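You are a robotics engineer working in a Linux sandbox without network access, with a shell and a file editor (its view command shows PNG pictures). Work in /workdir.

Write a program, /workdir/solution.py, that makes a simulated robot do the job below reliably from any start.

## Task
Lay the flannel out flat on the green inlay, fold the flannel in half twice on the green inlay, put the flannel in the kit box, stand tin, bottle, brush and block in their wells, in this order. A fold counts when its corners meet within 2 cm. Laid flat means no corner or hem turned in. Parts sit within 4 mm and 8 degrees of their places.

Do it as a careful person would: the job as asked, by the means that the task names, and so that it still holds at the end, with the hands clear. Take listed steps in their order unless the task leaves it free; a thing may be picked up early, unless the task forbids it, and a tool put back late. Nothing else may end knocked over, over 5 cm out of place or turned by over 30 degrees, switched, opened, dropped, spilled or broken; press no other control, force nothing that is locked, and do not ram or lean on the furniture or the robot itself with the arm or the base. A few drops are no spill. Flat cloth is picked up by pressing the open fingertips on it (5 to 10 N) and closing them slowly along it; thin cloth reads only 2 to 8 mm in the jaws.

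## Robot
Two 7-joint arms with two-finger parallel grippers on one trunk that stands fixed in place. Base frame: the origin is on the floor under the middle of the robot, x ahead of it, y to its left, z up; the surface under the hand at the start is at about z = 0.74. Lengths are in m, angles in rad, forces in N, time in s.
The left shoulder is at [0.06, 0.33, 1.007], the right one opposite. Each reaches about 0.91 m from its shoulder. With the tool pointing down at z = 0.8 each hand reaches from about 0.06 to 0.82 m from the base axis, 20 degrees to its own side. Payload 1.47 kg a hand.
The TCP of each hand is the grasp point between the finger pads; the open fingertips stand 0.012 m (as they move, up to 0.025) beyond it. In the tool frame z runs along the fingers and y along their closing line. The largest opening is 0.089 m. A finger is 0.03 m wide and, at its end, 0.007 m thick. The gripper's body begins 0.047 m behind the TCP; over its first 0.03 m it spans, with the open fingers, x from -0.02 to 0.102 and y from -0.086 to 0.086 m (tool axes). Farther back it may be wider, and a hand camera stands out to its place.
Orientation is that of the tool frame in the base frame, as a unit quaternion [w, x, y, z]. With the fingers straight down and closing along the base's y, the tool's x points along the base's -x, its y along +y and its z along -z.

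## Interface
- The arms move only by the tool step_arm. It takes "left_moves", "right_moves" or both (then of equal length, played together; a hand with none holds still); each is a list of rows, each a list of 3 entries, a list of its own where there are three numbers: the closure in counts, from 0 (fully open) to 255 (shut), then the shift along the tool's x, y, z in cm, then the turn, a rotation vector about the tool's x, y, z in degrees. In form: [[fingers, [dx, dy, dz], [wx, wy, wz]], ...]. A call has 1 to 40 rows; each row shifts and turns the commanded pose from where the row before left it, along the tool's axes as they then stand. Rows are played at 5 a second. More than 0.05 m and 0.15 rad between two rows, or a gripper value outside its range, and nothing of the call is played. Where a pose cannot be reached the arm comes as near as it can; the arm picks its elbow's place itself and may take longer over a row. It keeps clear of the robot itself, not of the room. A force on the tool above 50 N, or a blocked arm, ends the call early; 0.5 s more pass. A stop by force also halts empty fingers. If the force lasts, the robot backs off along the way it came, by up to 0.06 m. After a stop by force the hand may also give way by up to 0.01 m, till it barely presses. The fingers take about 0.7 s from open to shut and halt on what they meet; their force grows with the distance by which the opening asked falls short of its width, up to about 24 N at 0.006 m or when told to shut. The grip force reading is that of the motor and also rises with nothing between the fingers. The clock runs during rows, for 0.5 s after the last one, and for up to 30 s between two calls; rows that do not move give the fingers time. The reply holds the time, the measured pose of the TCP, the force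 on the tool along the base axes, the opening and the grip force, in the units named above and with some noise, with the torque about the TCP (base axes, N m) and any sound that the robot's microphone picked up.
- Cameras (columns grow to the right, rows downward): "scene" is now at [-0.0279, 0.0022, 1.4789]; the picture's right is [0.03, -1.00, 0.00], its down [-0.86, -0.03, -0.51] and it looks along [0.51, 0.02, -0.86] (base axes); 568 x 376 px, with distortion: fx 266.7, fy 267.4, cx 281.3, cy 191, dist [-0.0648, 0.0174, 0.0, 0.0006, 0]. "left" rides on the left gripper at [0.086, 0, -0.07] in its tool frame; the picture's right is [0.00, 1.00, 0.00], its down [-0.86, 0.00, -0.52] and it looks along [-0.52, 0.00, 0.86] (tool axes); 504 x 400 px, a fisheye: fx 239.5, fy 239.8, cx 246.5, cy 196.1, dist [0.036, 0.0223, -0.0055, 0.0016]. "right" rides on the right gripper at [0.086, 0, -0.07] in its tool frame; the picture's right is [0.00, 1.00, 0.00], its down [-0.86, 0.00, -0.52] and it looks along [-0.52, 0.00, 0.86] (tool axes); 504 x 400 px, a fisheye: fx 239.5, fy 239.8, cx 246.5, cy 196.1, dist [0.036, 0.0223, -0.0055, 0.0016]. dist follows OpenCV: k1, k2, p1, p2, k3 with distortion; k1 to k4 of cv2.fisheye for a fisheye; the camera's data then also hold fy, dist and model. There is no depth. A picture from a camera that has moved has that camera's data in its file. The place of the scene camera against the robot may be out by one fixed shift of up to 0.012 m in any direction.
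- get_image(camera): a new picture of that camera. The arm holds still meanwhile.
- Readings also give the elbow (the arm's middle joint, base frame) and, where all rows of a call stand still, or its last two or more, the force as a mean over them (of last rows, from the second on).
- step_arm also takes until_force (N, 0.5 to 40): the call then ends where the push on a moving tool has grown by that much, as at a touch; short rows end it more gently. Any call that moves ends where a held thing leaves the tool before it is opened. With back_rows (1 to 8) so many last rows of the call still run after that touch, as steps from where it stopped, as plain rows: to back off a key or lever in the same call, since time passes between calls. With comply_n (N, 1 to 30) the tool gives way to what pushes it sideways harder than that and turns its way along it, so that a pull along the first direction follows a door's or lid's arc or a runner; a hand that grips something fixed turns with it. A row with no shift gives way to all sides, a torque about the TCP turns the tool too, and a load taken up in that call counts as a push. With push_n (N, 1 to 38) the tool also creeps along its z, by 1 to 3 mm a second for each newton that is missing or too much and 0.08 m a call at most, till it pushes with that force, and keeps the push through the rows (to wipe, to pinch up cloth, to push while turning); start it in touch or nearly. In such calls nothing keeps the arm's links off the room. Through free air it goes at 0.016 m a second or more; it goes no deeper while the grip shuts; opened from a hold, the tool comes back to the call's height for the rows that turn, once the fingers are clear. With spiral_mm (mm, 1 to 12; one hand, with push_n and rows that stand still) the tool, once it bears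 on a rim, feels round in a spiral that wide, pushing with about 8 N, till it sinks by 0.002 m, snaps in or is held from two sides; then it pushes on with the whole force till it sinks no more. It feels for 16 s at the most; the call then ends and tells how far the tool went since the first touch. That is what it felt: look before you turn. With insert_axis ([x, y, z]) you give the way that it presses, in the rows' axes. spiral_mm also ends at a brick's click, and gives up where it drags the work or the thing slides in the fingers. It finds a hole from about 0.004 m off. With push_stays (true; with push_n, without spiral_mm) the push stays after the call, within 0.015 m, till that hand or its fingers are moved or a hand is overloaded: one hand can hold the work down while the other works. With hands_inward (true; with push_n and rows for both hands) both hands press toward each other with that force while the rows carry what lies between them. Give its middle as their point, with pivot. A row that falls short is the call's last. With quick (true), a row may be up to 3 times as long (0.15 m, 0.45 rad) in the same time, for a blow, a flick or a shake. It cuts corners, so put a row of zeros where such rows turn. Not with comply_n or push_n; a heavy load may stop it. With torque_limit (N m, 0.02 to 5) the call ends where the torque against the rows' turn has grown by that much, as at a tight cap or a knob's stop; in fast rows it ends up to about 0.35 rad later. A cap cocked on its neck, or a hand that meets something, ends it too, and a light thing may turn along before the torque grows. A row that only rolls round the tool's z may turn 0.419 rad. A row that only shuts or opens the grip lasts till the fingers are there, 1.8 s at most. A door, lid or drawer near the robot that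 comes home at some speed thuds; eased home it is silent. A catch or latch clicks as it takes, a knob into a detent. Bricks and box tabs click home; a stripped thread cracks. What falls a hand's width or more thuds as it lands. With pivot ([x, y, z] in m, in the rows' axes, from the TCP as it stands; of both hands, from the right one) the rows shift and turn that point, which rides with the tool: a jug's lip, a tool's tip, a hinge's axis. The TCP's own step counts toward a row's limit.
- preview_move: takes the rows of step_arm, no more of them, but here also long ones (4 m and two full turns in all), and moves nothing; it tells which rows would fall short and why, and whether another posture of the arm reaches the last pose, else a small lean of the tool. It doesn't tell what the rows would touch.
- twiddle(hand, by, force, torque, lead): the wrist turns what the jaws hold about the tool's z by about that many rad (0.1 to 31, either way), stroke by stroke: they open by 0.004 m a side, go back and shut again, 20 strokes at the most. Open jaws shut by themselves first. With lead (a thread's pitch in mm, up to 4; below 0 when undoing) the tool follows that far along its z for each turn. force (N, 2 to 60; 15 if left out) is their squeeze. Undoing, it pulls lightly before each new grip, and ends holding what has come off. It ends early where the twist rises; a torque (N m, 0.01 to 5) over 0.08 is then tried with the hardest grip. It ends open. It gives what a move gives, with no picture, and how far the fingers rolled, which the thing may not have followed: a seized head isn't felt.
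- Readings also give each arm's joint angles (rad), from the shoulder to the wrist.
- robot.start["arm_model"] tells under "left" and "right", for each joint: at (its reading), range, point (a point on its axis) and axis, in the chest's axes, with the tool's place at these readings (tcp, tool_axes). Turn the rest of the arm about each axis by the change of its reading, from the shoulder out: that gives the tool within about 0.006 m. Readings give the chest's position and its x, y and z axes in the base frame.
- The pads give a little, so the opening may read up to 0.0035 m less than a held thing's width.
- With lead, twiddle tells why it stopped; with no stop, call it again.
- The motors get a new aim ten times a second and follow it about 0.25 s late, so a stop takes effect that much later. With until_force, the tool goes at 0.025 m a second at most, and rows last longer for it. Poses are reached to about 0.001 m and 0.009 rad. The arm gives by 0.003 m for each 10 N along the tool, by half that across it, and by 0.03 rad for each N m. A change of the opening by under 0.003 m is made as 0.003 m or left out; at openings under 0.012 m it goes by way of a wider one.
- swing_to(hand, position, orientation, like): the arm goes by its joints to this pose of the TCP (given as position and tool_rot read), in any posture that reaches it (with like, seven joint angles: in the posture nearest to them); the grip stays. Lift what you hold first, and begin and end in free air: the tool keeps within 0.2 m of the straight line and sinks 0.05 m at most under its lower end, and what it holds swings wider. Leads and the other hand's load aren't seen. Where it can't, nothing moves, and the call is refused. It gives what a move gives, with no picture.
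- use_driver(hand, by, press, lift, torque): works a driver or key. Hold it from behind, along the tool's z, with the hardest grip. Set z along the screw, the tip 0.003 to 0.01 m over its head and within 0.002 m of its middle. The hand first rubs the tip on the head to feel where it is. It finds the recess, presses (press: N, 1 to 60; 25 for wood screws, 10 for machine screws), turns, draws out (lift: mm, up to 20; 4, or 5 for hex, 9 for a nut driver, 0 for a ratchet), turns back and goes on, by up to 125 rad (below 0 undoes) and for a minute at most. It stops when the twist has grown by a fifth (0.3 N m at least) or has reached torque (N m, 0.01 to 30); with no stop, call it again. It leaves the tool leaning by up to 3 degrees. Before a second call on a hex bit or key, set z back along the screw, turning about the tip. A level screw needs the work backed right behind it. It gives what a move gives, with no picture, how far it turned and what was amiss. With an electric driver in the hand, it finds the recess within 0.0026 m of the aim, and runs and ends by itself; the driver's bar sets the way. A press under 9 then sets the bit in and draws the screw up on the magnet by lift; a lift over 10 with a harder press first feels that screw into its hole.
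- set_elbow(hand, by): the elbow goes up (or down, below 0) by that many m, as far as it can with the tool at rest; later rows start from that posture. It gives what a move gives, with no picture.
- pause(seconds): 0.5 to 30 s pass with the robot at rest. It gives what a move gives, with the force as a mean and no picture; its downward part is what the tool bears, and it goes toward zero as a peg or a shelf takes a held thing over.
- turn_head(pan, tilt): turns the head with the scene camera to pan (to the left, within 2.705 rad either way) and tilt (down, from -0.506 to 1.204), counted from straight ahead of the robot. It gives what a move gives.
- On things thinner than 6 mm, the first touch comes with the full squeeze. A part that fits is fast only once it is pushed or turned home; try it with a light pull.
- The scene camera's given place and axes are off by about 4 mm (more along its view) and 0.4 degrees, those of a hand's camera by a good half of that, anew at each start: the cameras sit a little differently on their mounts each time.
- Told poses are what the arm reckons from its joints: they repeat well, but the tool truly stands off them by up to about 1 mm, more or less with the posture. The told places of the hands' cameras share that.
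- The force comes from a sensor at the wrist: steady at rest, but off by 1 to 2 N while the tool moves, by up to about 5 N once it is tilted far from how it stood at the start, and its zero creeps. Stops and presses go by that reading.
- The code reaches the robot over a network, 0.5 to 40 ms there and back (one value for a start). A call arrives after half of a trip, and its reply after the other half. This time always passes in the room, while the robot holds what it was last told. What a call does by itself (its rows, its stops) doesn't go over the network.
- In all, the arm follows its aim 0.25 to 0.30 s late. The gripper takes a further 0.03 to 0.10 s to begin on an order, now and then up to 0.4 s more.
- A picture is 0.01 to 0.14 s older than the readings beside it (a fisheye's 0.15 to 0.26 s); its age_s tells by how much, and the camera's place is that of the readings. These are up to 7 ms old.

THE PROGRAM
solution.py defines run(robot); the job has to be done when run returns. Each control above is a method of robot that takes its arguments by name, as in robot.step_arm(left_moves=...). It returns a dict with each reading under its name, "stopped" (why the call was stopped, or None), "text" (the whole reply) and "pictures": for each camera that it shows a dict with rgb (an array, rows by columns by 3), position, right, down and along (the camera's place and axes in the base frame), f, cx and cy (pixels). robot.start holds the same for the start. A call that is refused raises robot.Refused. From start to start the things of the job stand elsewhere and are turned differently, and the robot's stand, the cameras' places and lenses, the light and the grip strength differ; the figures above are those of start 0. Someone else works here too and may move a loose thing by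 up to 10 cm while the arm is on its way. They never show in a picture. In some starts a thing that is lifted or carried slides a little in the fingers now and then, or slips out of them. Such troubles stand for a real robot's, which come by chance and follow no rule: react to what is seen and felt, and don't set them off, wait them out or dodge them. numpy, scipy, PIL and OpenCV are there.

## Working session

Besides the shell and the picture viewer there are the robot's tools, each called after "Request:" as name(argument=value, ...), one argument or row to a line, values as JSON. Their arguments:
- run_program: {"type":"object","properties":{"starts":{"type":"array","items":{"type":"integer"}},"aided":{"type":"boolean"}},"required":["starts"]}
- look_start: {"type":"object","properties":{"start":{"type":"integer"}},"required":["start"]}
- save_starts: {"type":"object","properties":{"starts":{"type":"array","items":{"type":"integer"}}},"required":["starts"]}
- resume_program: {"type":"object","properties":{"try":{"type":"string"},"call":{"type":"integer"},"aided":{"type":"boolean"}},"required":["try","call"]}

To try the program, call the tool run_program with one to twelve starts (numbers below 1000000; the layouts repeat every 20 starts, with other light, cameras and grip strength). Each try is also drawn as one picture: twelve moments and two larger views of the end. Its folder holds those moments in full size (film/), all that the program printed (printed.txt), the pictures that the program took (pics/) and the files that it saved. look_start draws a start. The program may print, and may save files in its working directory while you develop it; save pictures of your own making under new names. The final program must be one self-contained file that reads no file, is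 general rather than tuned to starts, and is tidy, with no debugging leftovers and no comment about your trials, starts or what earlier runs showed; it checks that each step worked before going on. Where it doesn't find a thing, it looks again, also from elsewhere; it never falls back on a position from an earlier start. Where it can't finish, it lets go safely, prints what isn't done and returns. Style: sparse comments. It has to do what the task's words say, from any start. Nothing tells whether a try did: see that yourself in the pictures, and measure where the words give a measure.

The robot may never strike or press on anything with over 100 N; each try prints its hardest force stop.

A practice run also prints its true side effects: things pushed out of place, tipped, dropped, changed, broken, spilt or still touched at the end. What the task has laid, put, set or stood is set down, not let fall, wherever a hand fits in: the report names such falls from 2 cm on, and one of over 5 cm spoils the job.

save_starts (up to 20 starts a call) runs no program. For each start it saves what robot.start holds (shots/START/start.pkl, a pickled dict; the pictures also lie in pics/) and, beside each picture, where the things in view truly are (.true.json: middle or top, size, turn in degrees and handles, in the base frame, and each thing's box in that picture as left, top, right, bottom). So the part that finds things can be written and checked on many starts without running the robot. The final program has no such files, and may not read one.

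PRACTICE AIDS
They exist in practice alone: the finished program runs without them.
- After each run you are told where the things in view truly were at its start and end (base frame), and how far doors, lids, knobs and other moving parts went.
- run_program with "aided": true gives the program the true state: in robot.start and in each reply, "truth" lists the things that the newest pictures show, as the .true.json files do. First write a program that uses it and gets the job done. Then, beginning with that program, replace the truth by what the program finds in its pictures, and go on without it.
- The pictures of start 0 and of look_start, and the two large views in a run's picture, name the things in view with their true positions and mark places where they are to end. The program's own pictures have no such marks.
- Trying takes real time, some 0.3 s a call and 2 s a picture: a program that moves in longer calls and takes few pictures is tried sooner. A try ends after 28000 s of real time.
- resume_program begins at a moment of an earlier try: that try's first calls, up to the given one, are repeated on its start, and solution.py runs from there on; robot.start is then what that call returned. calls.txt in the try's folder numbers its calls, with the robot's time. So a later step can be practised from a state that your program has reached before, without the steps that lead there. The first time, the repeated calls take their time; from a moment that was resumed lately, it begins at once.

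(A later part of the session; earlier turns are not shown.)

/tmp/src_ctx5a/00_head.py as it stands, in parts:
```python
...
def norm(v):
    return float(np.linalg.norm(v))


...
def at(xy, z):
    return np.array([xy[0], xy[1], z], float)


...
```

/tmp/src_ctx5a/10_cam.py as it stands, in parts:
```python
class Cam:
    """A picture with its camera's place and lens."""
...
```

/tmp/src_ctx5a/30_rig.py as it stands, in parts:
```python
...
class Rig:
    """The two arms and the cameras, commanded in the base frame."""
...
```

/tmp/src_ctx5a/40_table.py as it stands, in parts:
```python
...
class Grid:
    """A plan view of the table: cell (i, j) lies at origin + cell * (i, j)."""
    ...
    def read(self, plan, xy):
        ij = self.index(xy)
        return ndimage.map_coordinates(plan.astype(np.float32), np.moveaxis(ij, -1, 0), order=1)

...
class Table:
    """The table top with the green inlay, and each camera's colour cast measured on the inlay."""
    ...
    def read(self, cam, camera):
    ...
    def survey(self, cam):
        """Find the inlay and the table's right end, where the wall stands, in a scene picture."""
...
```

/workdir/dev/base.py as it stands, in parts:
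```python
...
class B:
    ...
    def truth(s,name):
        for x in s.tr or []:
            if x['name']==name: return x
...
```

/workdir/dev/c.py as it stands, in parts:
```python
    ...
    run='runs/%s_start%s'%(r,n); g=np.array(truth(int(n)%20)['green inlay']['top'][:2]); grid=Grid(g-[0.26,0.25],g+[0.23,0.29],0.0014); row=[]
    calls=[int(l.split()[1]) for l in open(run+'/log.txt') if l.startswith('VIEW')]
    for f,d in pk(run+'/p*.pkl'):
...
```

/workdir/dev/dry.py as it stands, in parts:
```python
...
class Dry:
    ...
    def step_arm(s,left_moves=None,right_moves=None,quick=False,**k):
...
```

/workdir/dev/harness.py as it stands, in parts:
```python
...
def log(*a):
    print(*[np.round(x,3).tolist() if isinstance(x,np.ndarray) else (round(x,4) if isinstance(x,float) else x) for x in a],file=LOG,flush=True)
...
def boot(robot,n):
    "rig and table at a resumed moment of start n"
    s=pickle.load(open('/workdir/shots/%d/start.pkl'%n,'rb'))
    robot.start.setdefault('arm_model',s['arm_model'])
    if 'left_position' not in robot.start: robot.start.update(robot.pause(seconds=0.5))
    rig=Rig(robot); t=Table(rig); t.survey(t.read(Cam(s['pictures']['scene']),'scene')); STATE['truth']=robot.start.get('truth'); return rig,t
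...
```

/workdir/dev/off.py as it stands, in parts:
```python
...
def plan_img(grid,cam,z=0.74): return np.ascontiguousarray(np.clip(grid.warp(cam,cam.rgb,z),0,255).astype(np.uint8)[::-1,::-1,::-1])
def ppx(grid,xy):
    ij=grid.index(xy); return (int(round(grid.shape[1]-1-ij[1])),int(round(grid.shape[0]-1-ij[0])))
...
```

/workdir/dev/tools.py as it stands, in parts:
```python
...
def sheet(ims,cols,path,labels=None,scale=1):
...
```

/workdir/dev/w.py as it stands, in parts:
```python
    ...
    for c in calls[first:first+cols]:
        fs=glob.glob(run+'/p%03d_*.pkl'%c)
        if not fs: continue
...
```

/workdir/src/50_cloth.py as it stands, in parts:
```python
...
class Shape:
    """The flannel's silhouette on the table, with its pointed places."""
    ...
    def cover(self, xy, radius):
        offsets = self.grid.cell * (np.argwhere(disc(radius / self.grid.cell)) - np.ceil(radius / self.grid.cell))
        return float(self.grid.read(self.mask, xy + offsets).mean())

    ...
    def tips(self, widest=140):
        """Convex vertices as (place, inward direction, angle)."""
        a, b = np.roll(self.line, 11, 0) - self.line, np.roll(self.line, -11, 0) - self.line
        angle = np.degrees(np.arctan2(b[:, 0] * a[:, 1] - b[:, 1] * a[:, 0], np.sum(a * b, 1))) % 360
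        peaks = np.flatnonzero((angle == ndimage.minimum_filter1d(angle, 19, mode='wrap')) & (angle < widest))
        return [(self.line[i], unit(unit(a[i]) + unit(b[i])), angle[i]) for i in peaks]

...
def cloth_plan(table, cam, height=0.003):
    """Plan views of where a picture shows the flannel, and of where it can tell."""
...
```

View /tmp/b.png

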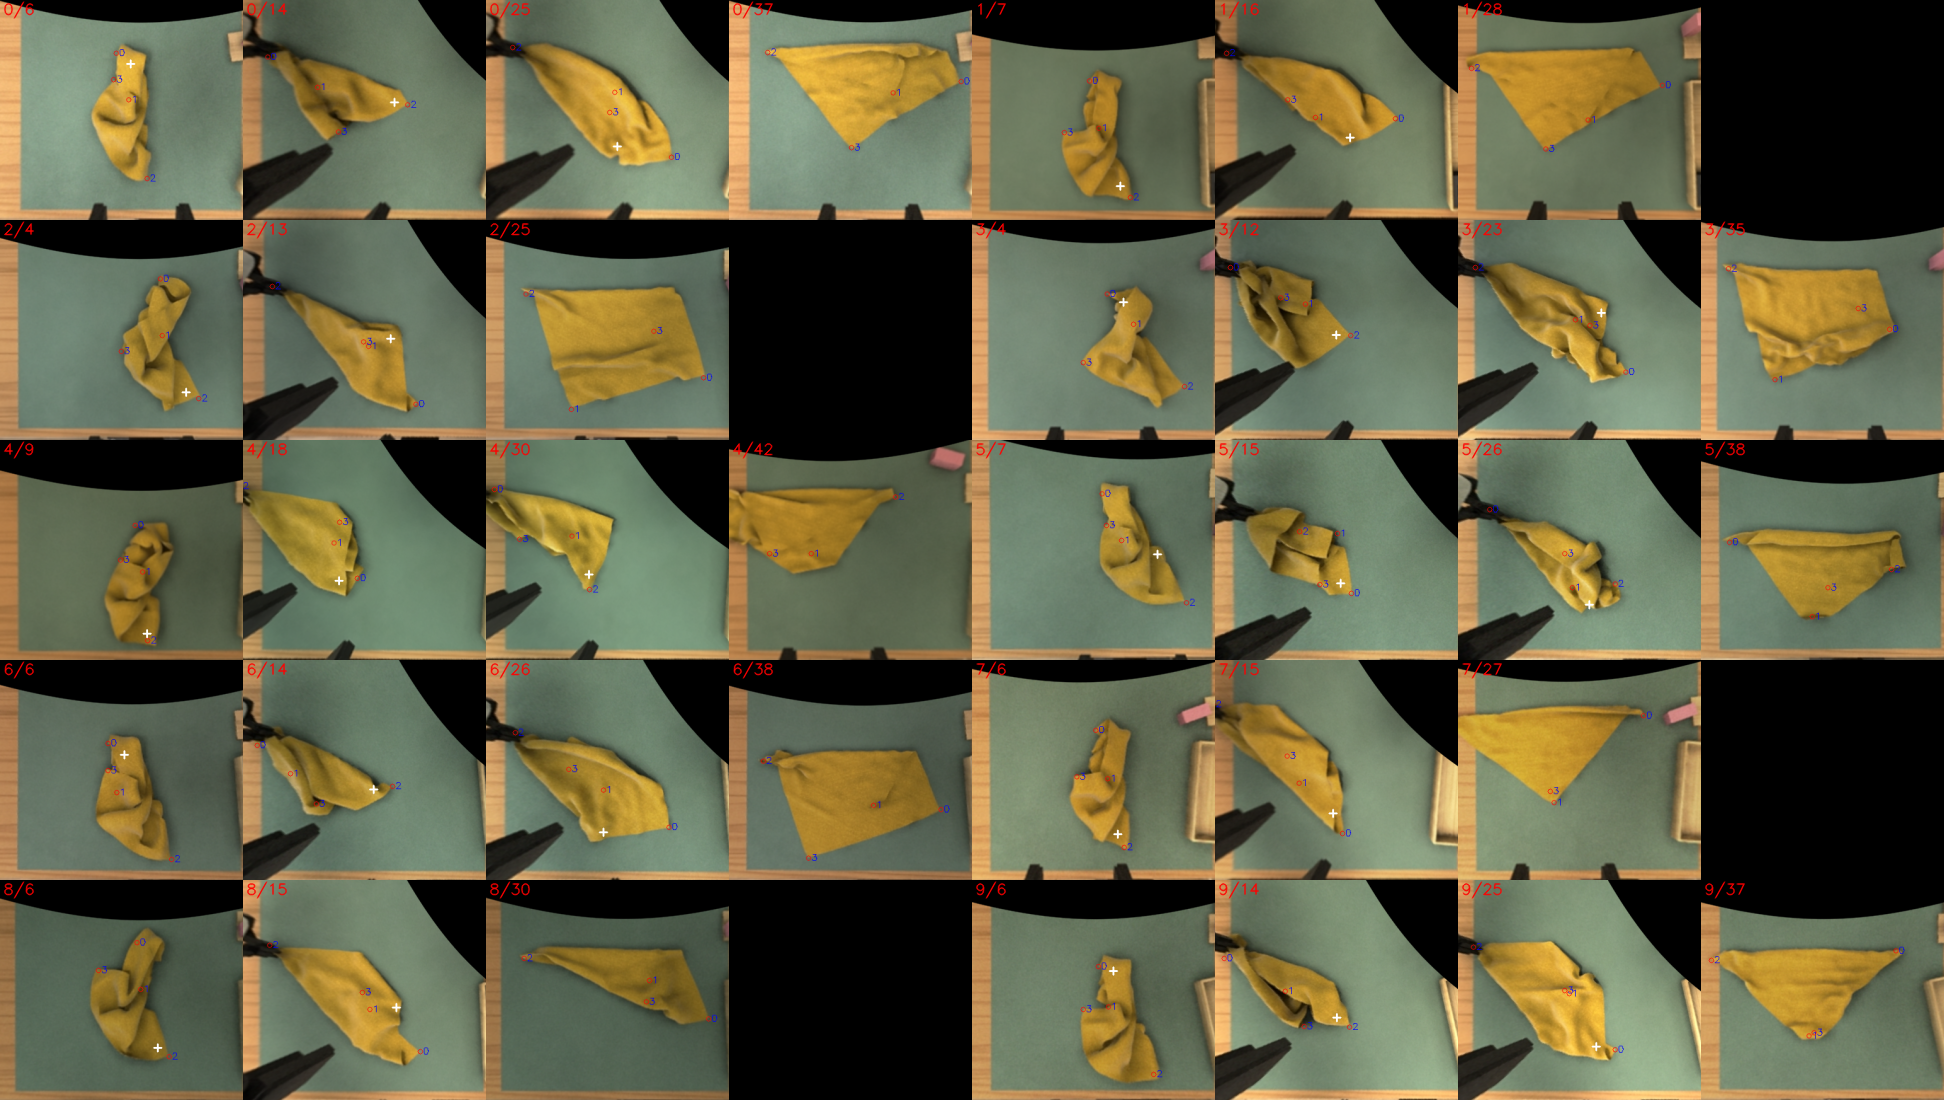

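View /tmp/a.png

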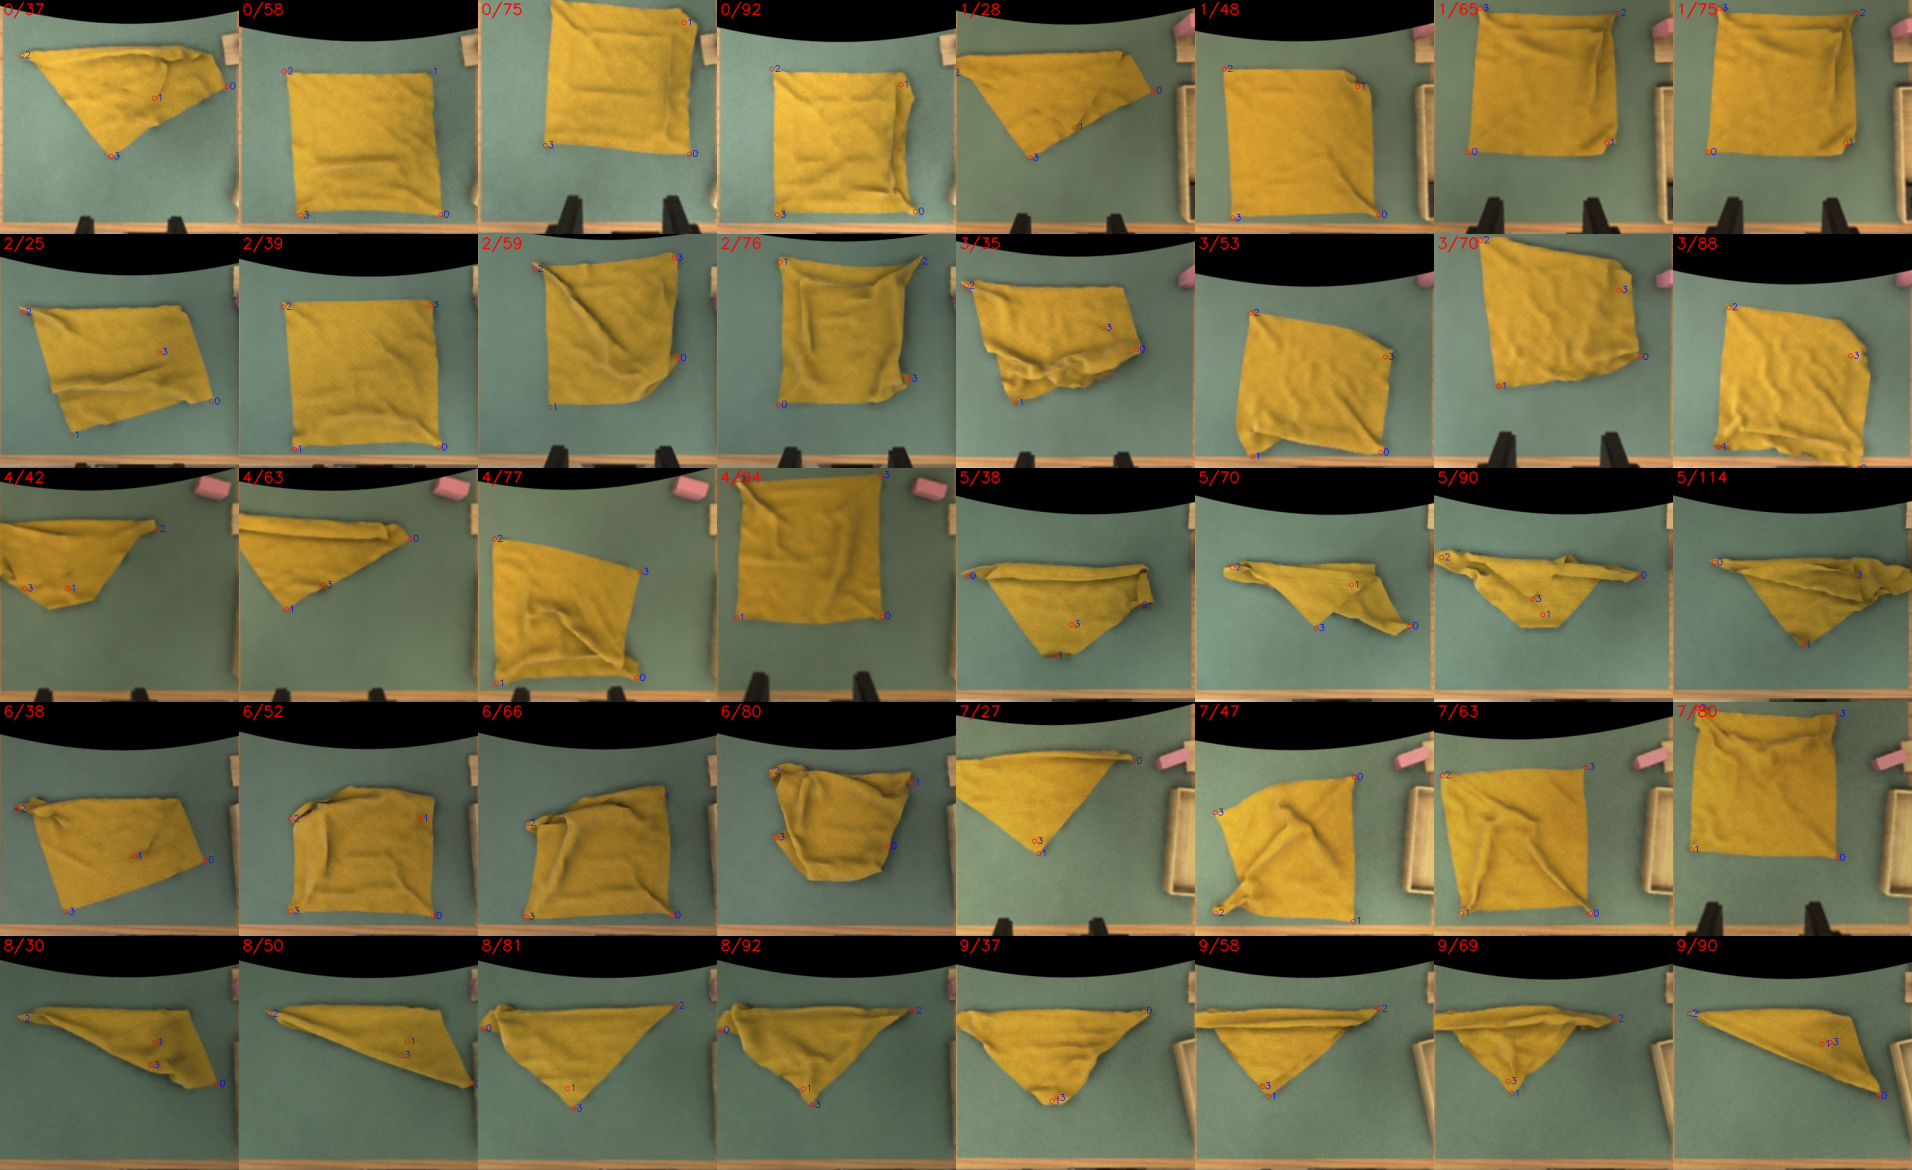

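```bash
cd /workdir && cat dev/off.py dev/dry.py | head -120; ls runs/022_start0/*.pkl | head -30; cat dev/drycloth.py
```

```text
import glob
for f in sorted(glob.glob('/workdir/src/*.py')): exec(open(f).read())
exec(open('/workdir/dev/tools.py').read().replace("exec(open('/workdir/dev/cam.py').read())",""))
class Fake:
    Refused=Exception
    def __init__(s,i): s.start=pickle.load(open(f'/workdir/shots/{i}/start.pkl','rb'))
    def get_image(s,camera): return {'pictures':s.start['pictures']}
def plan_img(grid,cam,z=0.74): return np.ascontiguousarray(np.clip(grid.warp(cam,cam.rgb,z),0,255).astype(np.uint8)[::-1,::-1,::-1])
def ppx(grid,xy):
    ij=grid.index(xy); return (int(round(grid.shape[1]-1-ij[1])),int(round(grid.shape[0]-1-ij[0])))
def plans(pattern,cols,G=None,scale=1,path='/tmp/a.png',tags=None):
    "ortho views of saved pictures with true corners"
    ims=[];lb=[]
    for run in sorted(glob.glob(pattern),key=lambda s:int(s.split('start')[-1])):
        n=int(run.split('start')[-1]); g=np.array(truth(n%20)['green inlay']['top'][:2]); grid=Grid(g-[0.27,0.27],g+[0.25,0.29],0.002); row=[]
        for f,d in pk(run+'/p*.pkl'):
            tag=f.split('_')[-1][:-4]
            if tags and not any(tag.startswith(x) for x in tags): continue
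            c=Cam(d['pic']); im=plan_img(grid,c)
            if tag=='taut': im=cv2.resize(c.rgb[:,60:460,::-1],grid.shape[::-1])
            else:
              for x in d['truth'] or []:
                if x['name']=='flannel':
                    for k,p in enumerate(x['own_corners']): cv2.circle(im,ppx(grid,p),4,(0,0,255),1); cv2.putText(im,str(k),np.add(ppx(grid,p),4),0,0.4,(255,0,0))
            row.append((im,f.split('start')[1][:-4] if tag!='start' else str(n)))
        row=row[:cols]; row+=[(np.zeros((9,9,3),np.uint8),'')]*(cols-len(row))
        ims+=[r[0] for r in row]; lb+=[r[1] for r in row]
    return ims,lb
def replay(run):
    "table with calibration from a survey run, and a reader of its pictures"
    n=int(run.split('start')[-1])%20; f=Fake(n); rig=Rig(f); t=Table(rig); t.survey(t.read(Cam(f.start['pictures']['scene']),'scene'))
    def rd(d):
        rig.now=d['last']; return t.read(Cam(d['pic']),d['cam'])
    t.fit_mounts([(d['cam'],rd(d)) for f,d in pk(run+'/p*_cal*.pkl')])
    return t,rd
exec(open('/workdir/dev/off.py').read())
class Dry:
    "kinematics-only stand-in for the robot"
    class Refused(Exception): pass
    def __init__(s,i,q=None):
        s.start=pickle.load(open(f'/workdir/shots/{i}/start.pkl','rb')); s.rig=Rig(s); s.rig.wall=truth(i)['green inlay']['top'][1]-0.70
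        s.q={h:s.rig.joints(h) for h in HANDS}; s.w={h:0.0887 for h in HANDS}; s.t=0; s.worst=1; s.short=0; s.truth=None; s.swings=0
    def reply(s,stopped=None):
        r={'stopped':stopped,'t':round(s.t,1),'text':'','truth':s.truth,'pictures':s.start['pictures']}
        for h in HANDS:
            p,R,_,_=s.rig.chain[h].frames(s.q[h]); x,y,z,w=Rotation.from_matrix(R).as_quat()
            r.update({h+'_position':np.round(p,4).tolist(),h+'_tool_rot':[w,x,y,z],h+'_joint angles':s.q[h].tolist(),h+'_gripper_width':max(s.w[h],0.0036),h+'_force':[0,0,0],h+'_finger_force':0})
        return r
    def step_arm(s,left_moves=None,right_moves=None,quick=False,**k):
        mv={h:m for h,m in zip(HANDS,(left_moves,right_moves)) if m}; pose={h:s.rig.chain[h].frames(s.q[h])[:2] for h in mv}
        assert len({len(m) for m in mv.values()})==1 and len(next(iter(mv.values())))<=40
        for rows in zip(*mv.values()):
            s.t+=0.2
            for h,(c,d,w) in zip(mv,rows):
                f=3 if quick else 1
                assert norm(d)<=5*f and np.radians(norm(w))<=0.15*f,(d,w)
                p,R=pose[h]; pose[h]=p+R@np.array(d)/100,R@turn(np.radians(w)); s.w[h]=np.interp(-c,[-x for x in COUNTS],OPENINGS)
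                q=s.rig.chain[h].solve(*pose[h],s.q[h])
                if q is None or not s.rig.chain[h].allows(q,0): s.short+=1; print('  DRY short',h,np.round(pose[h][0],3),np.round(aim_of(pose[h][1])[0]),None if q is None else np.round(q,2)); return s.reply()
                s.q[h]=q
            g=s.rig.room(s.q,s.w); s.worst=min(s.worst,g)
            if g<0: print('  DRY gap',round(g,3),[np.round(pose[h][0],3) for h in mv])
        s.t+=0.5; return s.reply()
    def swing_to(s,hand,position,orientation,like):
        q0=s.q[hand]; q1=np.array(like); s.swings+=1
        g=min(s.rig.room({**s.q,hand:q0+(q1-q0)*u},s.w) for u in np.linspace(0,1,15))
        if g<0: print('  DRY swing refused',hand,round(g,3)); raise s.Refused('near')
        s.q[hand]=q1; s.t+=3; return s.reply()
    def get_image(s,camera): return s.reply()
    def pause(s,seconds): return s.reply()
runs/022_start0/p005_cal.pkl
runs/022_start0/p007_cal.pkl
runs/022_start0/p009_cal.pkl
runs/022_start0/p011_cal.pkl
runs/022_start0/p013_cal.pkl
runs/022_start0/p015_cal.pkl
runs/022_start0/p017_cal.pkl
runs/022_start0/p020_cal.pkl
runs/022_start0/p022_cal.pkl
runs/022_start0/p024_cal.pkl
runs/022_start0/p026_cal.pkl
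runs/022_start0/p028_cal.pkl
runs/022_start0/p030_cal.pkl
runs/022_start0/p032_cal.pkl
runs/022_start0/p035_survey.pkl
runs/022_start0/p037_survey.pkl
runs/022_start0/p039_survey.pkl
runs/022_start0/p042_over.pkl
runs/022_start0/p045_over.pkl
runs/022_start0/p047_close.pkl
runs/022_start0/p053_cone.pkl
runs/022_start0/p057_close.pkl
runs/022_start0/p064_cone.pkl
runs/022_start0/p066_close.pkl
runs/022_start0/p077_over.pkl
runs/022_start0/p080_close.pkl
runs/022_start0/p081_close.pkl
runs/022_start0/p092_over.pkl
runs/022_start0/p095_close.pkl
runs/022_start0/p096_close.pkl
import sys,time
exec(open('/workdir/dev/dry.py').read())
src=open('/workdir/dev/plancheck.py').read(); exec(src[src.index('FULL='):src.index('for n in')])
def poly(t,P):
    m=np.zeros(t.grid.shape,np.uint8); cv2.fillPoly(m,[np.int32(np.round(t.grid.index(np.array(P))))[:,::-1]],1); return Shape(t.grid,m>0)
def rect(t,c,a,b,ang,skew=0): return poly(t,[c+toward(ang)*u*a/2+across(toward(ang))*(v*b/2+u*skew) for u,v in((1,1),(-1,1),(-1,-1),(1,-1))])
Flannel.closer=lambda s,shape,h,tip:(shape,tip); Flannel.unmoved=lambda *a:True
_ab=Pincers.abandon
def ab(s,h): out.append('ABANDON'); _ab(s,h)
Pincers.abandon=ab
_go=Pincers.go
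def go(s,st,*a,**k):
    r=_go(s,st,*a,**k); LE.append(max(norm(aim_of(x[h][1])[1]) for x in st for h in x))
    if not r: out.append('GOFAIL')
    return r
Pincers.go=go
import os
if os.environ.get('WHY'):
    _re=Rig.rehearse
    def re(s,poses,q=None,cl=None):
        g,e=_re(s,poses,q,cl)
        if cl and g<=0.006:
            qq=dict(q); op=dict(s.opening)
            for k,stage in enumerate(zip(*poses.values())):
                bad=None
                for h,(p,R,w) in zip(poses,stage):
                    x=s.chain[h].solve(p,R,qq[h],rounds=10); op[h]=w
                    if x is None or not s.chain[h].allows(x): bad=('limit',h,x if x is None else np.round(x,2)); break
                    qq[h]=x
                    if cl(h,x,w)<=0.006: bad=('scene',h)
                if not bad and s.off_wall('right',qq['right'])<=0.002: bad=('wall',np.round(qq['right'],2))
                if not bad and s.room(qq,op)<=0.006: bad=('arms',)
                if bad: print('   why',n,len(out),k,'/',len(poses[h]),round(g,3),*bad,[np.round(x[0],2) for x in stage]); break
        return g,e
    Rig.rehearse=re
    _fl=Rig.fly
    def fl(s,ways,**k):
        a={h:(np.round(s.place(h),2),round(aim_of(s.axes(h))[0])) for h in HANDS}; x=_fl(s,ways,**k)
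        if not x: print('   nofly',n,len(out),a,{h:(np.round(w[-1][0],2),round(aim_of(w[-1][1])[0])) for h,w in ways.items()})
        return x
    Rig.fly=fl
    _rc=Rig.reach
    def rc(s,h,place,hd,lean=(0,0),along=None):
        try: return _rc(s,h,place,hd,lean,along)
        except Unreachable:
            if along is None: print('   unreach',n,len(out),h,np.round(place(aim(hd,lean)),2),round(hd))
            raise
    Rig.reach=rc
for n in (map(int,sys.argv[1:]) if sys.argv[1:] else range(20)):
    r=Dry(n); rig=Rig(r); t=Table(rig); t.survey(t.read(Cam(r.start['pictures']['scene']),'scene')); t.park(); tr=truth(n); sc=Scene(t); t.look=lambda h:True
    c=np.array(tr['kit box']['centre'][:2]); k=np.array(tr['kit box top']['top'][:2]); sc.box=Box(c,bearing(c-k)-90,t.z)
    sc.things={k.name:true_thing(k,tr[FULL[k.name]],n) for k in KINDS}; out=[]; f=Flannel(sc); G=t.mid; H=f.home; t0=time.time()
    def step(name,fn,shape,xy=H,h=0.42):
        global cloth_plan,LE
        LE=[0]; cloth_plan=lambda *a:(shape.mask,np.ones_like(shape.mask)); f.overview(xy,h); ta=r.t
        try: x=fn(shape)
        except Unreachable: x='UNREACH'
        out.append('%s%s(%d,%ds)'%(name,'' if x is True or isinstance(x,np.ndarray) or x is None else ' '+str(x).upper(),max(LE),r.t-ta))
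    def heap(s):
        global cloth_plan
        A=H+(-0.12,-0.16)+0.45*toward(58); cone=poly(t,[A,A-toward(75)*0.27,A-toward(58)*0.39,A-toward(42)*0.28]); cloth_plan=lambda *a:(cone.mask,None); return f.open_heap(s)
    def spread(away):
        def fn(s):
            f.let_go_at=[p for p,_,_ in s.tips() if (p-s.mid)@toward(away)>0]; f_h=f.hems; f.hems=lambda s,q:f_h(s,q)[:1 if s.area>0.07 else 2]; plan=f.plan_spread(s,Quad(s)); f.hems=f_h
            return bool(plan) and f.spread(s,*plan)
        return fn
    step('heap',heap,poly(t,[G+(-0.18,-0.05),G+(-0.05,0.07),G+(0.13,0),G+(0,-0.05)]))
    for nm,away,ang in(('near',0,0),('far',180,0),('L',-60,30),('R',60,-30),): step(nm,spread(away),rect(t,H,.312,.312,ang) if ang==0 else rect(t,H+(0.02,0),.312,.312,ang))
    E=np.array([np.clip(0.57,G[0]+0.01,G[0]+0.08),H[1]+0.05]); step('tri',spread(0),poly(t,[E+(0,0.21),E+(-0.225,0),E+(0,-0.21)]))
    for sk in(0.01,-0.01): step('sq',lambda s:f.square_up(s,Quad(s)) or (r.t-0>0),rect(t,H,.312,.312,0,sk))
    step('f1',f.fold_once,rect(t,H,.312,.312,3))
    c=H+(0.01,0); step('f2',f.fold_twice,rect(t,c,.312,.158,25),c)
    c=H+(0.035,-0.05); step('box',f.into_box,rect(t,c,.16,.16,0),c,0.26); b=sc.box.world(Box.BAY); step('in',lambda s:bool(f.is_in_box(s)),rect(t,b,.16,.16,sc.box.yaw),b,0.3)
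    step('fetch',lambda s:f.fetch(s) or f.hands.holding(['right']),rect(t,b,.16,.16,sc.box.yaw),b); _ab(f.hands,H)
    print(n,np.round(G,2),round(H[1]-G[1],2),' '.join(out),'short',r.short,'gap %.3f'%r.worst,'sw',r.swings,'%.0fs'%(time.time()-t0),flush=True)
```

```bash
cd /workdir && for n in 0 1 2 3 4 5 6 7 8 9; do grep -B3 -m1 "^PINCH" runs/034_start$n/log.txt | grep step_arm | sed -E 's/step_arm//' | cut -c1-100 | tr '\n' '|'; echo; done; cat > /tmp/p.py <<'E'
exec(open('/workdir/dev/dry.py').read())
ims=[];lb=[]
for n in range(10):
    run='runs/034_start%d'%n; calls=[int(l.split()[1]) for l in open(run+'/log.txt') if l.startswith('VIEW')]
    d=pickle.load(open(glob.glob(run+'/p%03d_*'%calls[0])[0],'rb')); C=np.array([x for x in d['truth'] if x['name']=='flannel'][0]['own_corners'])
    print(n,np.round((C[:,2]-0.74)*1e3))
for n in range(20):
    s=pickle.load(open('shots/%d/start.pkl'%n,'rb')); tr=truth(n); g=np.array(tr['flannel']['centre'][:2]); grid=Grid(g-[0.2,0.13],g+[0.2,0.13],0.0011)
    cams=[Cam(s['pictures'][c]) for c in ('left','scene')]
    i=plan_img(grid,cams[1]); 
    for k,p in enumerate(tr['flannel']['own_corners']): cv2.circle(i,ppx(grid,p),4,(0,0,255),1); cv2.putText(i,str(k),np.add(ppx(grid,p),4),0,0.5,(255,0,0))
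    ims.append(i); lb.append(str(n))
sheet(ims,10,'/tmp/a.png',lb,0.8)
E
python /tmp/p.py
```

```text
# 10   t=19.2 (27)   l [0.5588, 0.0994, 0.7681] F[0.2, 0.8, 7.7] w0.0052/16.0|# 11   t=20.5 (9)   l [0.5564, 0.0988, 0.799] F[0.0, -0.2, -0.4] w0.0049/15.6|
# 11   t=17.1 (15)   l [0.2879, 0.1084, 0.7662] F[1.5, -0.8, 7.8] w0.002/28.4|# 12   t=18.4 (7)   l [0.2818, 0.1126, 0.7999] F[0.4, -0.1, -0.4] w0.002/28.0|
# 8   t=19.2 (31)   l [0.3678, -0.0756, 0.766] F[0.4, 1.2, 8.5] w0.002/22.8|# 9   t=20.6 (9)   l [0.3639, -0.0719, 0.7989] F[0.0, 0.0, 0.0] w0.002/23.3|
# 7   t=11.1 (7)   l [0.516, 0.1029, 0.7698] F[-0.3, 0.3, 3.3] w0.0408/0.1|# 8   t=14.3 (24)   l [0.5172, 0.1017, 0.77] F[-1.3, 0.0, 7.9] w0.0035/23.3|# 9   t=15.7 (12)   l [0.5136, 0.1028, 0.8006] F[0.1, 0.2, 0.1] w0.0032/23.2|
# 12   t=19.5 (3)   l [0.2686, 0.0624, 0.7697] F[-0.3, 0.1, 0.2] w0.0403/0.2|# 13   t=26.8 (36)   l [0.2704, 0.0611, 0.7664] F[-0.6, 0.6, 7.4] w0.0028/4.4|# 14   t=28.1 (8)   l [0.268, 0.063, 0.8005] F[-0.3, 0.0, 0.1] w0.0019/24.9|
# 11   t=20.7 (47)   l [0.5477, -0.0743, 0.7671] F[0.8, -0.2, 7.7] w0.0036/4.9|# 12   t=22.1 (10)   l [0.5438, -0.0716, 0.798] F[-0.1, 0.2, -0.3] w0.002/28.2|
# 10   t=24.8 (46)   l [0.6418, 0.2126, 0.7678] F[1.1, -0.1, 8.7] w0.0062/9.5|# 11   t=26.2 (9)   l [0.6365, 0.2146, 0.7971] F[0.8, 0.3, -0.4] w0.0047/4.9|
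# 9   t=17.5 (3)   l [0.3116, 0.1151, 0.7693] F[-0.2, 0.1, 0.2] w0.0399/0.0|# 10   t=20.5 (16)   l [0.3126, 0.1141, 0.7667] F[-1.3, 1.1, 9.6] w0.0019/27.4|# 11   t=21.8 (7)   l [0.3102, 0.1155, 0.8009] F[-0.3, 0.1, -0.1] w0.0019/27.5|
# 10   t=20.4 (14)   l [0.3782, 0.1377, 0.7659] F[-0.1, 0.9, 8.3] w0.002/27.7|# 11   t=21.8 (7)   l [0.375, 0.1399, 0.7999] F[0.0, -0.2, 0.0] w0.002/28.0|
# 10   t=23.9 (61)   l [0.5499, 0.1745, 0.7678] F[-0.1, 0.1, 6.6] w0.0068/6.1|# 11   t=25.2 (11)   l [0.5452, 0.1756, 0.7994] F[-0.1, 0.0, -0.1] w0.0036/26.8|
0 [1. 0. 1. 9.]
1 [1. 1. 1. 1.]
2 [2. 1. 1. 1.]
3 [8. 0. 1. 1.]
4 [12.  0.  1.  7.]
5 [1. 1. 1. 2.]
6 [ 1.  1.  1. 22.]
7 [1. 1. 1. 1.]
8 [1. 1. 1. 1.]
9 [1. 1. 1. 1.]
```

View /tmp/a.png

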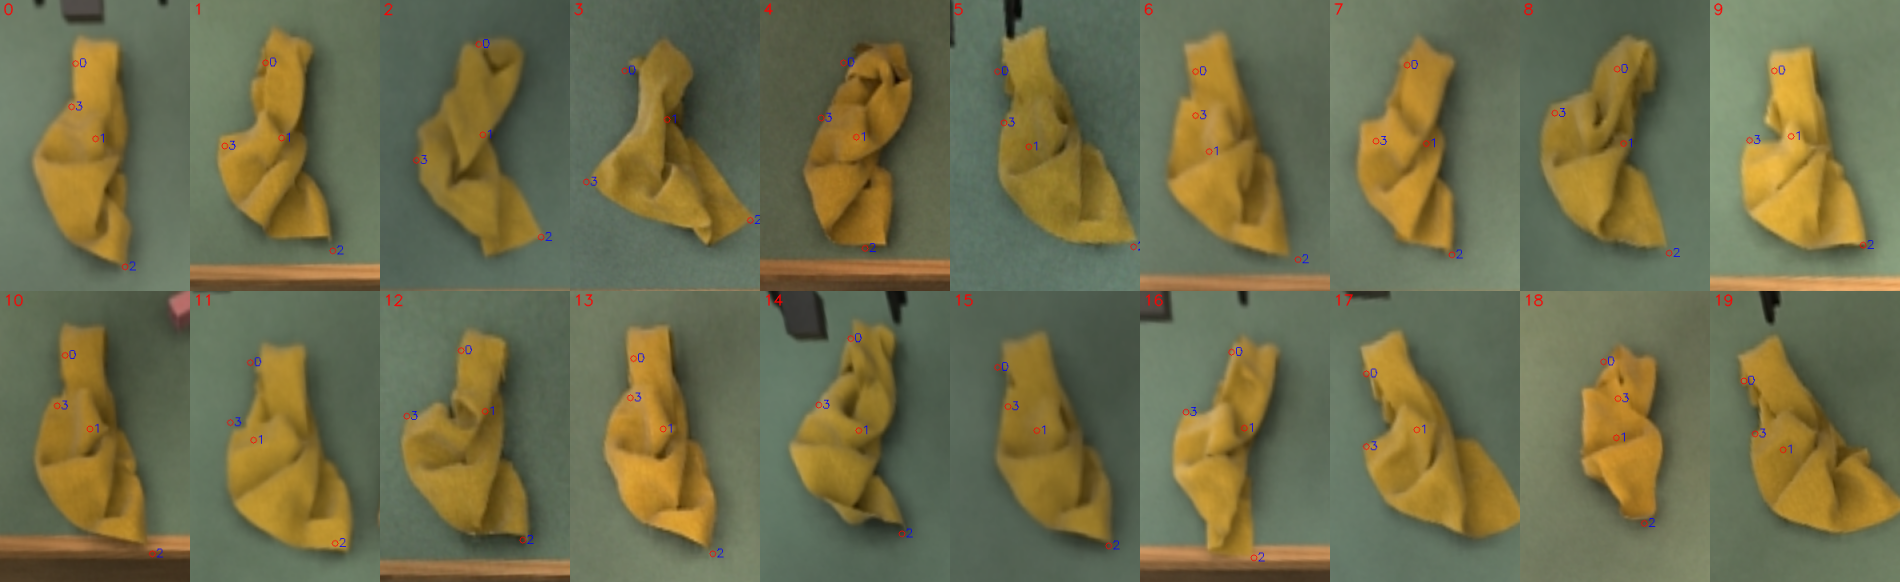

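```bash
cd /workdir && cat > /tmp/p.py <<'E'
exec(open('/workdir/dev/dry.py').read())
def show(n,sh,C):
    T=[(sum(abs(sh.cover(p,r)-0.24) for r in(0.03,0.06,0.09)),p,a) for p,i,a in sh.tips()]
    T.sort(key=lambda x:x[0])
    print(n,' | '.join('%s %.2f %d %s'%('C' if norm(p-C[2])<0.025 else '-',s,a,[int(100*sh.cover(p,r)) for r in(0.03,0.06,0.09,0.12)]) for s,p,a in T[:3]))
for n in range(10):
    run='runs/034_start%d'%n; calls=[int(l.split()[1]) for l in open(run+'/log.txt') if l.startswith('VIEW')]
    rb=Dry(n); rig=Rig(rb); t=Table(rig); t.survey(t.read(Cam(rb.start['pictures']['scene']),'scene')); s=pickle.load(open('runs/022_start%d/state.pkl'%n,'rb')); t.__dict__.update(s['table'])
    d=pickle.load(open(glob.glob(run+'/p%03d_*'%calls[0])[0],'rb')); rig.now=d['last']; cam=t.read(Cam(d['pic']),d['cam']); sh=Shape(t.grid,cloth_plan(t,cam)[0])
    show(n,sh,np.array([x for x in d['truth'] if x['name']=='flannel'][0]['own_corners'])[:,:2])
for n in range(10,20):
    rb=Dry(n); rig=Rig(rb); t=Table(rig); cam=t.read(Cam(rb.start['pictures']['scene']),'scene'); t.survey(cam)
    show(n,Shape(t.grid,cloth_plan(t,cam)[0]),np.array(truth(n)['flannel']['own_corners'])[:,:2])
E
python /tmp/p.py; ls runs | sed 's/_start.*//' | uniq -c | tr '\n' ' '; ls runs/020_start10/ | head -30
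```

```text
0 - 0.11 95 [30, 25, 20, 17] | C 0.17 114 [35, 28, 23, 20] | - 0.21 110 [34, 32, 25, 20]
1 C 0.06 87 [27, 23, 21, 20] | - 0.17 114 [34, 28, 22, 17] | - 0.18 108 [33, 31, 24, 19]
2 C 0.10 96 [30, 26, 25, 20] | - 0.14 86 [28, 29, 28, 24] | - 0.21 106 [33, 32, 26, 21]
3 - 0.03 58 [21, 23, 24, 21] | C 0.10 98 [30, 26, 24, 21] | - 0.14 88 [28, 29, 27, 24]
4 C 0.12 95 [29, 27, 26, 23] | - 0.20 115 [35, 30, 25, 21] | - 0.24 103 [32, 33, 29, 25]
5 C 0.06 88 [28, 24, 22, 20] | - 0.11 91 [29, 24, 19, 17] | - 0.20 107 [33, 32, 25, 20]
6 - 0.07 89 [28, 25, 22, 20] | C 0.08 93 [29, 25, 22, 20] | - 0.23 120 [36, 32, 25, 21]
7 C 0.06 83 [27, 23, 22, 19] | - 0.17 113 [34, 28, 22, 17] | - 0.18 99 [32, 31, 26, 20]
8 C 0.11 104 [31, 26, 24, 21] | - 0.16 105 [33, 28, 21, 17] | - 0.23 124 [38, 32, 24, 18]
9 - 0.13 108 [31, 27, 22, 17] | - 0.15 103 [32, 29, 24, 19] | C 0.15 106 [32, 28, 26, 23]
10 C 0.08 87 [29, 25, 23, 21] | - 0.17 107 [34, 28, 21, 17] | - 0.19 113 [34, 31, 23, 19]
11 - 0.12 96 [30, 27, 22, 19] | - 0.17 111 [34, 31, 24, 20] | C 0.18 110 [33, 29, 26, 24]
12 C 0.06 91 [28, 25, 24, 21] | - 0.19 118 [36, 29, 22, 18] | - 0.25 132 [40, 32, 23, 18]
13 C 0.08 95 [29, 25, 23, 21] | - 0.17 107 [34, 27, 20, 17] | - 0.19 115 [34, 31, 24, 20]
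14 C 0.10 71 [23, 19, 18, 17] | - 0.14 95 [31, 29, 22, 19] | - 0.22 123 [37, 31, 24, 20]
15 C 0.07 93 [29, 25, 23, 21] | - 0.15 106 [33, 27, 22, 18] | - 0.23 116 [36, 32, 26, 22]
16 C 0.11 92 [29, 26, 20, 17] | - 0.16 104 [33, 29, 23, 18] | - 0.18 107 [35, 30, 23, 18]
17 C 0.14 109 [32, 27, 25, 22] | - 0.15 105 [33, 27, 22, 18] | - 0.22 128 [37, 32, 23, 18]
18 - 0.14 95 [31, 29, 25, 20] | C 0.15 115 [34, 26, 22, 20] | - 0.21 110 [35, 32, 25, 22]
19 C 0.07 91 [29, 24, 23, 21] | - 0.10 93 [29, 25, 21, 17] | - 0.25 129 [39, 33, 24, 20]
      1 002       4 003       2 004       6 005      10 006       1 007       1 008       1 009       1 010       1 011       1 012       1 013       1 014       1 015       1 016       1 017       1 018       1 019      10 020       6 021      10 022       1 023       1 024       1 025      10 026      10 027       1 028       1 029       1 030       1 031       1 032       1 033      10 034       1 035 ls: cannot access 'runs/020_start10/': No such file or directory
```

```bash
cd /workdir && cat > /tmp/p.py <<'E'
exec(open('/workdir/dev/dry.py').read())
for n in range(10):
    run='runs/022_start%d'%n
    rb=Dry(n); rig=Rig(rb); t=Table(rig); t.survey(t.read(Cam(rb.start['pictures']['scene']),'scene')); s=pickle.load(open('runs/022_start%d/state.pkl'%n,'rb')); t.__dict__.update(s['table'])
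    def rd(d):
        rig.now=d['last']; cam=t.read(Cam(d['pic']),d['cam']); return cam,Shape(t.grid,cloth_plan(t,cam)[0])
    calls=[int(l.split()[1]) for l in open(run+'/log.txt') if l.startswith('VIEW')]
    d=pickle.load(open(glob.glob(run+'/p%03d_*'%calls[0])[0],'rb')); cam0,sh=rd(d); C=np.array([x for x in d['truth'] if x['name']=='flannel'][0]['own_corners'])[:,:2]
    V=[rd(d) for f,d in pk(run+'/p*_cal.pkl')]
    if n==0: print([np.round(c.pos-at(sh.mid,0.74),2).tolist() for c,_ in V])
    for p,i,a in sh.tips(125):
        near=np.linalg.norm(t.grid.xy-p,axis=-1)<0.025
        print(n,'C' if norm(p-C[2])<0.025 else '-',int(a),[int(100*((v.mask^sh.mask)&near).sum()/near.sum()) for c,v in V])
E
python /tmp/p.py
```

```text
<string>:10: RuntimeWarning: Mean of empty slice.
numpy/_core/_methods.py:136: RuntimeWarning: invalid value encountered in divide
  ret = um.true_divide(
Traceback (most recent call last):
  File "/tmp/p.py", line 9, in <module>
    V=[rd(d) for f,d in pk(run+'/p*_cal.pkl')]
       ~~^^^
  File "/tmp/p.py", line 6, in rd
    rig.now=d['last']; cam=t.read(Cam(d['pic']),d['cam']); return cam,Shape(t.grid,cloth_plan(t,cam)[0])
                                                                      ~~~~~^^^^^^^^^^^^^^^^^^^^^^^^^^^^^
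  File "<string>", line 11, in __init__
  File "<string>", line 29, in outline
ValueError: max() iterable argument is empty
```

```bash
cd /workdir && sed -i 's/return cam,Shape(t.grid,cloth_plan(t,cam)\[0\])/return cam,cloth_plan(t,cam)/; s/cam0,sh=rd(d);/cam0,sh=rd(d); sh=Shape(t.grid,sh[0]);/; s/int(100\*((v.mask^sh.mask)&near).sum()\/near.sum())/int(100*((v[0]^sh.mask)\&near).sum()\/near.sum()) if v[1][near].all() else -1/' /tmp/p.py && python /tmp/p.py
```

```text
[[0.02, 0.05, 0.43], [-0.02, 0.0, 0.43], [-0.2, 0.16, 0.24], [-0.16, 0.16, 0.23], [-0.15, 0.19, 0.24], [-0.19, 0.2, 0.24], [-0.03, 0.09, 0.43], [0.02, -0.07, 0.42], [-0.02, -0.11, 0.42], [-0.17, -0.23, 0.23], [-0.15, -0.2, 0.23], [-0.17, -0.18, 0.23], [-0.2, -0.2, 0.23], [-0.02, -0.03, 0.42]]
0 C 111 [2, 1, 21, -1, 26, -1, 2, 0, 1, 7, 7, -1, 8, 1]
0 - 105 [9, 5, 62, -1, -1, -1, 24, 6, 11, -1, -1, -1, -1, 7]
0 - 98 [2, 4, -1, -1, -1, -1, 5, 8, 14, -1, -1, -1, -1, 7]
1 C 91 [3, 2, -1, -1, -1, -1, 5, 3, 2, 7, 6, -1, 9, 3]
1 - 109 [5, 3, -1, -1, -1, -1, 4, 4, 1, -1, -1, -1, -1, 3]
1 - 110 [3, 3, 19, -1, -1, -1, 1, 3, 2, -1, -1, -1, -1, 2]
1 - 118 [2, 2, 0, -1, 1, 2, 1, 3, 4, -1, -1, -1, -1, 2]
2 C 94 [1, 2, -1, -1, 14, -1, 2, 3, 3, 4, 4, 4, 4, 4]
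2 - 122 [7, 1, -1, -1, -1, -1, 11, 8, 12, 38, -1, -1, -1, 6]
2 - 119 [3, 2, 13, -1, -1, -1, 1, 4, 4, -1, -1, -1, -1, 3]
2 - 85 [3, 1, -1, -1, 11, -1, 3, 5, 5, 11, 9, 9, 8, 4]
3 C 99 [2, 2, -1, -1, -1, -1, 0, 2, 2, 2, 2, 1, 2, 1]
3 - 114 [5, 2, -1, -1, -1, -1, 8, 13, 18, 32, -1, -1, -1, 6]
3 - 59 [5, 2, 18, -1, -1, -1, 3, 7, 7, -1, -1, -1, -1, 3]
3 - 111 [1, 1, 2, -1, 2, 2, 1, 1, 2, -1, -1, -1, -1, 2]
3 - 91 [5, 1, -1, -1, -1, -1, 4, 6, 5, 7, 8, 6, 6, 3]
4 C 98 [3, 1, 13, -1, 16, -1, 2, 7, 8, 12, 10, -1, 13, 3]
4 - 113 [12, 6, -1, -1, -1, -1, 7, 20, 22, -1, -1, 26, -1, 13]
4 - 116 [7, 3, 60, -1, -1, -1, 2, 11, 12, -1, -1, -1, -1, 7]
4 - 106 [6, 3, 25, -1, -1, -1, 1, 5, 4, -1, -1, -1, -1, 3]
5 C 88 [1, -1, -1, -1, 12, -1, 11, 1, 2, 1, 1, 0, 2, 2]
5 - 107 [17, 19, -1, -1, -1, -1, 30, 2, 5, -1, -1, -1, -1, 9]
5 - 93 [5, 6, -1, -1, -1, -1, 6, 5, 3, -1, -1, -1, -1, 2]
6 C 95 [-1, 1, -1, -1, -1, -1, -1, 3, 3, 2, 2, 4, 4]
6 - 120 [13, 8, -1, -1, 62, -1, 16, 10, -1, -1, -1, -1, 4]
6 - 93 [5, 5, 14, -1, 13, -1, 3, 3, -1, -1, -1, -1, 3]
7 C 83 [2, 3, -1, -1, -1, -1, 4, 4, 3, 28, 7, -1, 9, 2]
7 - 101 [2, 1, -1, -1, -1, -1, 1, 4, 6, 14, -1, 16, -1, 3]
7 - 111 [1, 1, -1, -1, -1, -1, 4, 3, 3, 22, -1, -1, -1, 1]
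7 - 121 [2, 2, 3, -1, -1, -1, 3, 3, 4, -1, -1, -1, -1, 2]
7 - 111 [7, 3, 13, -1, -1, 10, 2, 5, 9, -1, -1, -1, -1, 3]
8 C 100 [3, 2, -1, -1, -1, -1, 3, 1, 1, 4, 3, 4, 4, 1]
8 - 105 [4, 2, -1, -1, -1, -1, 3, 2, 3, 33, -1, -1, -1, 2]
8 - 120 [4, 3, 3, -1, 3, -1, 2, 1, 2, -1, -1, -1, -1, 3]
9 C 105 [-1, 2, -1, -1, -1, -1, -1, 4, 4, 21, 18, 19, 22, 2]
9 - 103 [9, 2, -1, -1, -1, -1, 13, 9, 13, 34, -1, -1, -1, 4]
9 - 105 [2, 1, -1, -1, -1, -1, 2, 2, 4, -1, -1, -1, -1, 2]
9 - 116 [3, 2, 8, -1, 12, -1, 2, 3, 3, -1, -1, -1, -1, 1]
9 - 113 [3, 1, 2, -1, 2, 3, 3, 1, 1, -1, -1, -1, -1, 1]
```

```bash
cd /workdir && cat > dev/k.py <<'E'
exec(open('/workdir/dev/off.py').read())
# every last cone before a two-hand lay, with the result
import re
ims=[];lb=[]
for run in [x for r in sys.argv[1].split(',') for x in sorted(glob.glob('runs/%s_start*'%r),key=lambda s:int(s.split('start')[-1]))]:
    n=int(run.split('start')[-1]); g=np.array(truth(n%20)['green inlay']['top'][:2]); grid=Grid(g-[0.26,0.25],g+[0.23,0.29],0.0016)
    L=open(run+'/log.txt').read().split('\n'); calls=[int(l.split()[1]) for l in L if l.startswith('VIEW')]; cones=[int(f.split('/')[-1][1:4]) for f in sorted(glob.glob(run+'/p*cone.pkl'))]
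    def im(c):
        d=pickle.load(open(glob.glob(run+'/p%03d_*'%c)[0],'rb')); i=plan_img(grid,Cam(d['pic']))
        for x in d['truth'] or []:
            if x['name']=='flannel':
                for k,p in enumerate(x['own_corners']): cv2.circle(i,ppx(grid,p),4,(0,0,255),1); cv2.putText(i,str(k),np.add(ppx(grid,p),4),0,0.5,(255,0,0))
        return i
    k=0
    for a,b in zip(calls,calls[1:]):
        cs=[c for c in cones if a<c<b]
        if not cs or k>=int(sys.argv[2]): continue
        k+=1; i=im(cs[-1])
        for l in L:
            m=re.match(r'# (\d+) step_arm.*(r) \[([-.\d]+), ([-.\d]+), ([.\d]+)\]',l)
            if m and cs[-1]<int(m[1])<b and float(m[5])<0.775: cv2.drawMarker(i,ppx(grid,np.array([float(m[3]),float(m[4])])),(255,255,255),0,12,2); break
        ims+=[i,im(b)]; lb+=['%s_%d/%d'%(run[5:8],n,cs[-1]),'']
sheet(ims,10,'/tmp/a.png',lb,0.57)
E
python dev/k.py 022,027 2
```

```text
(no output)
```

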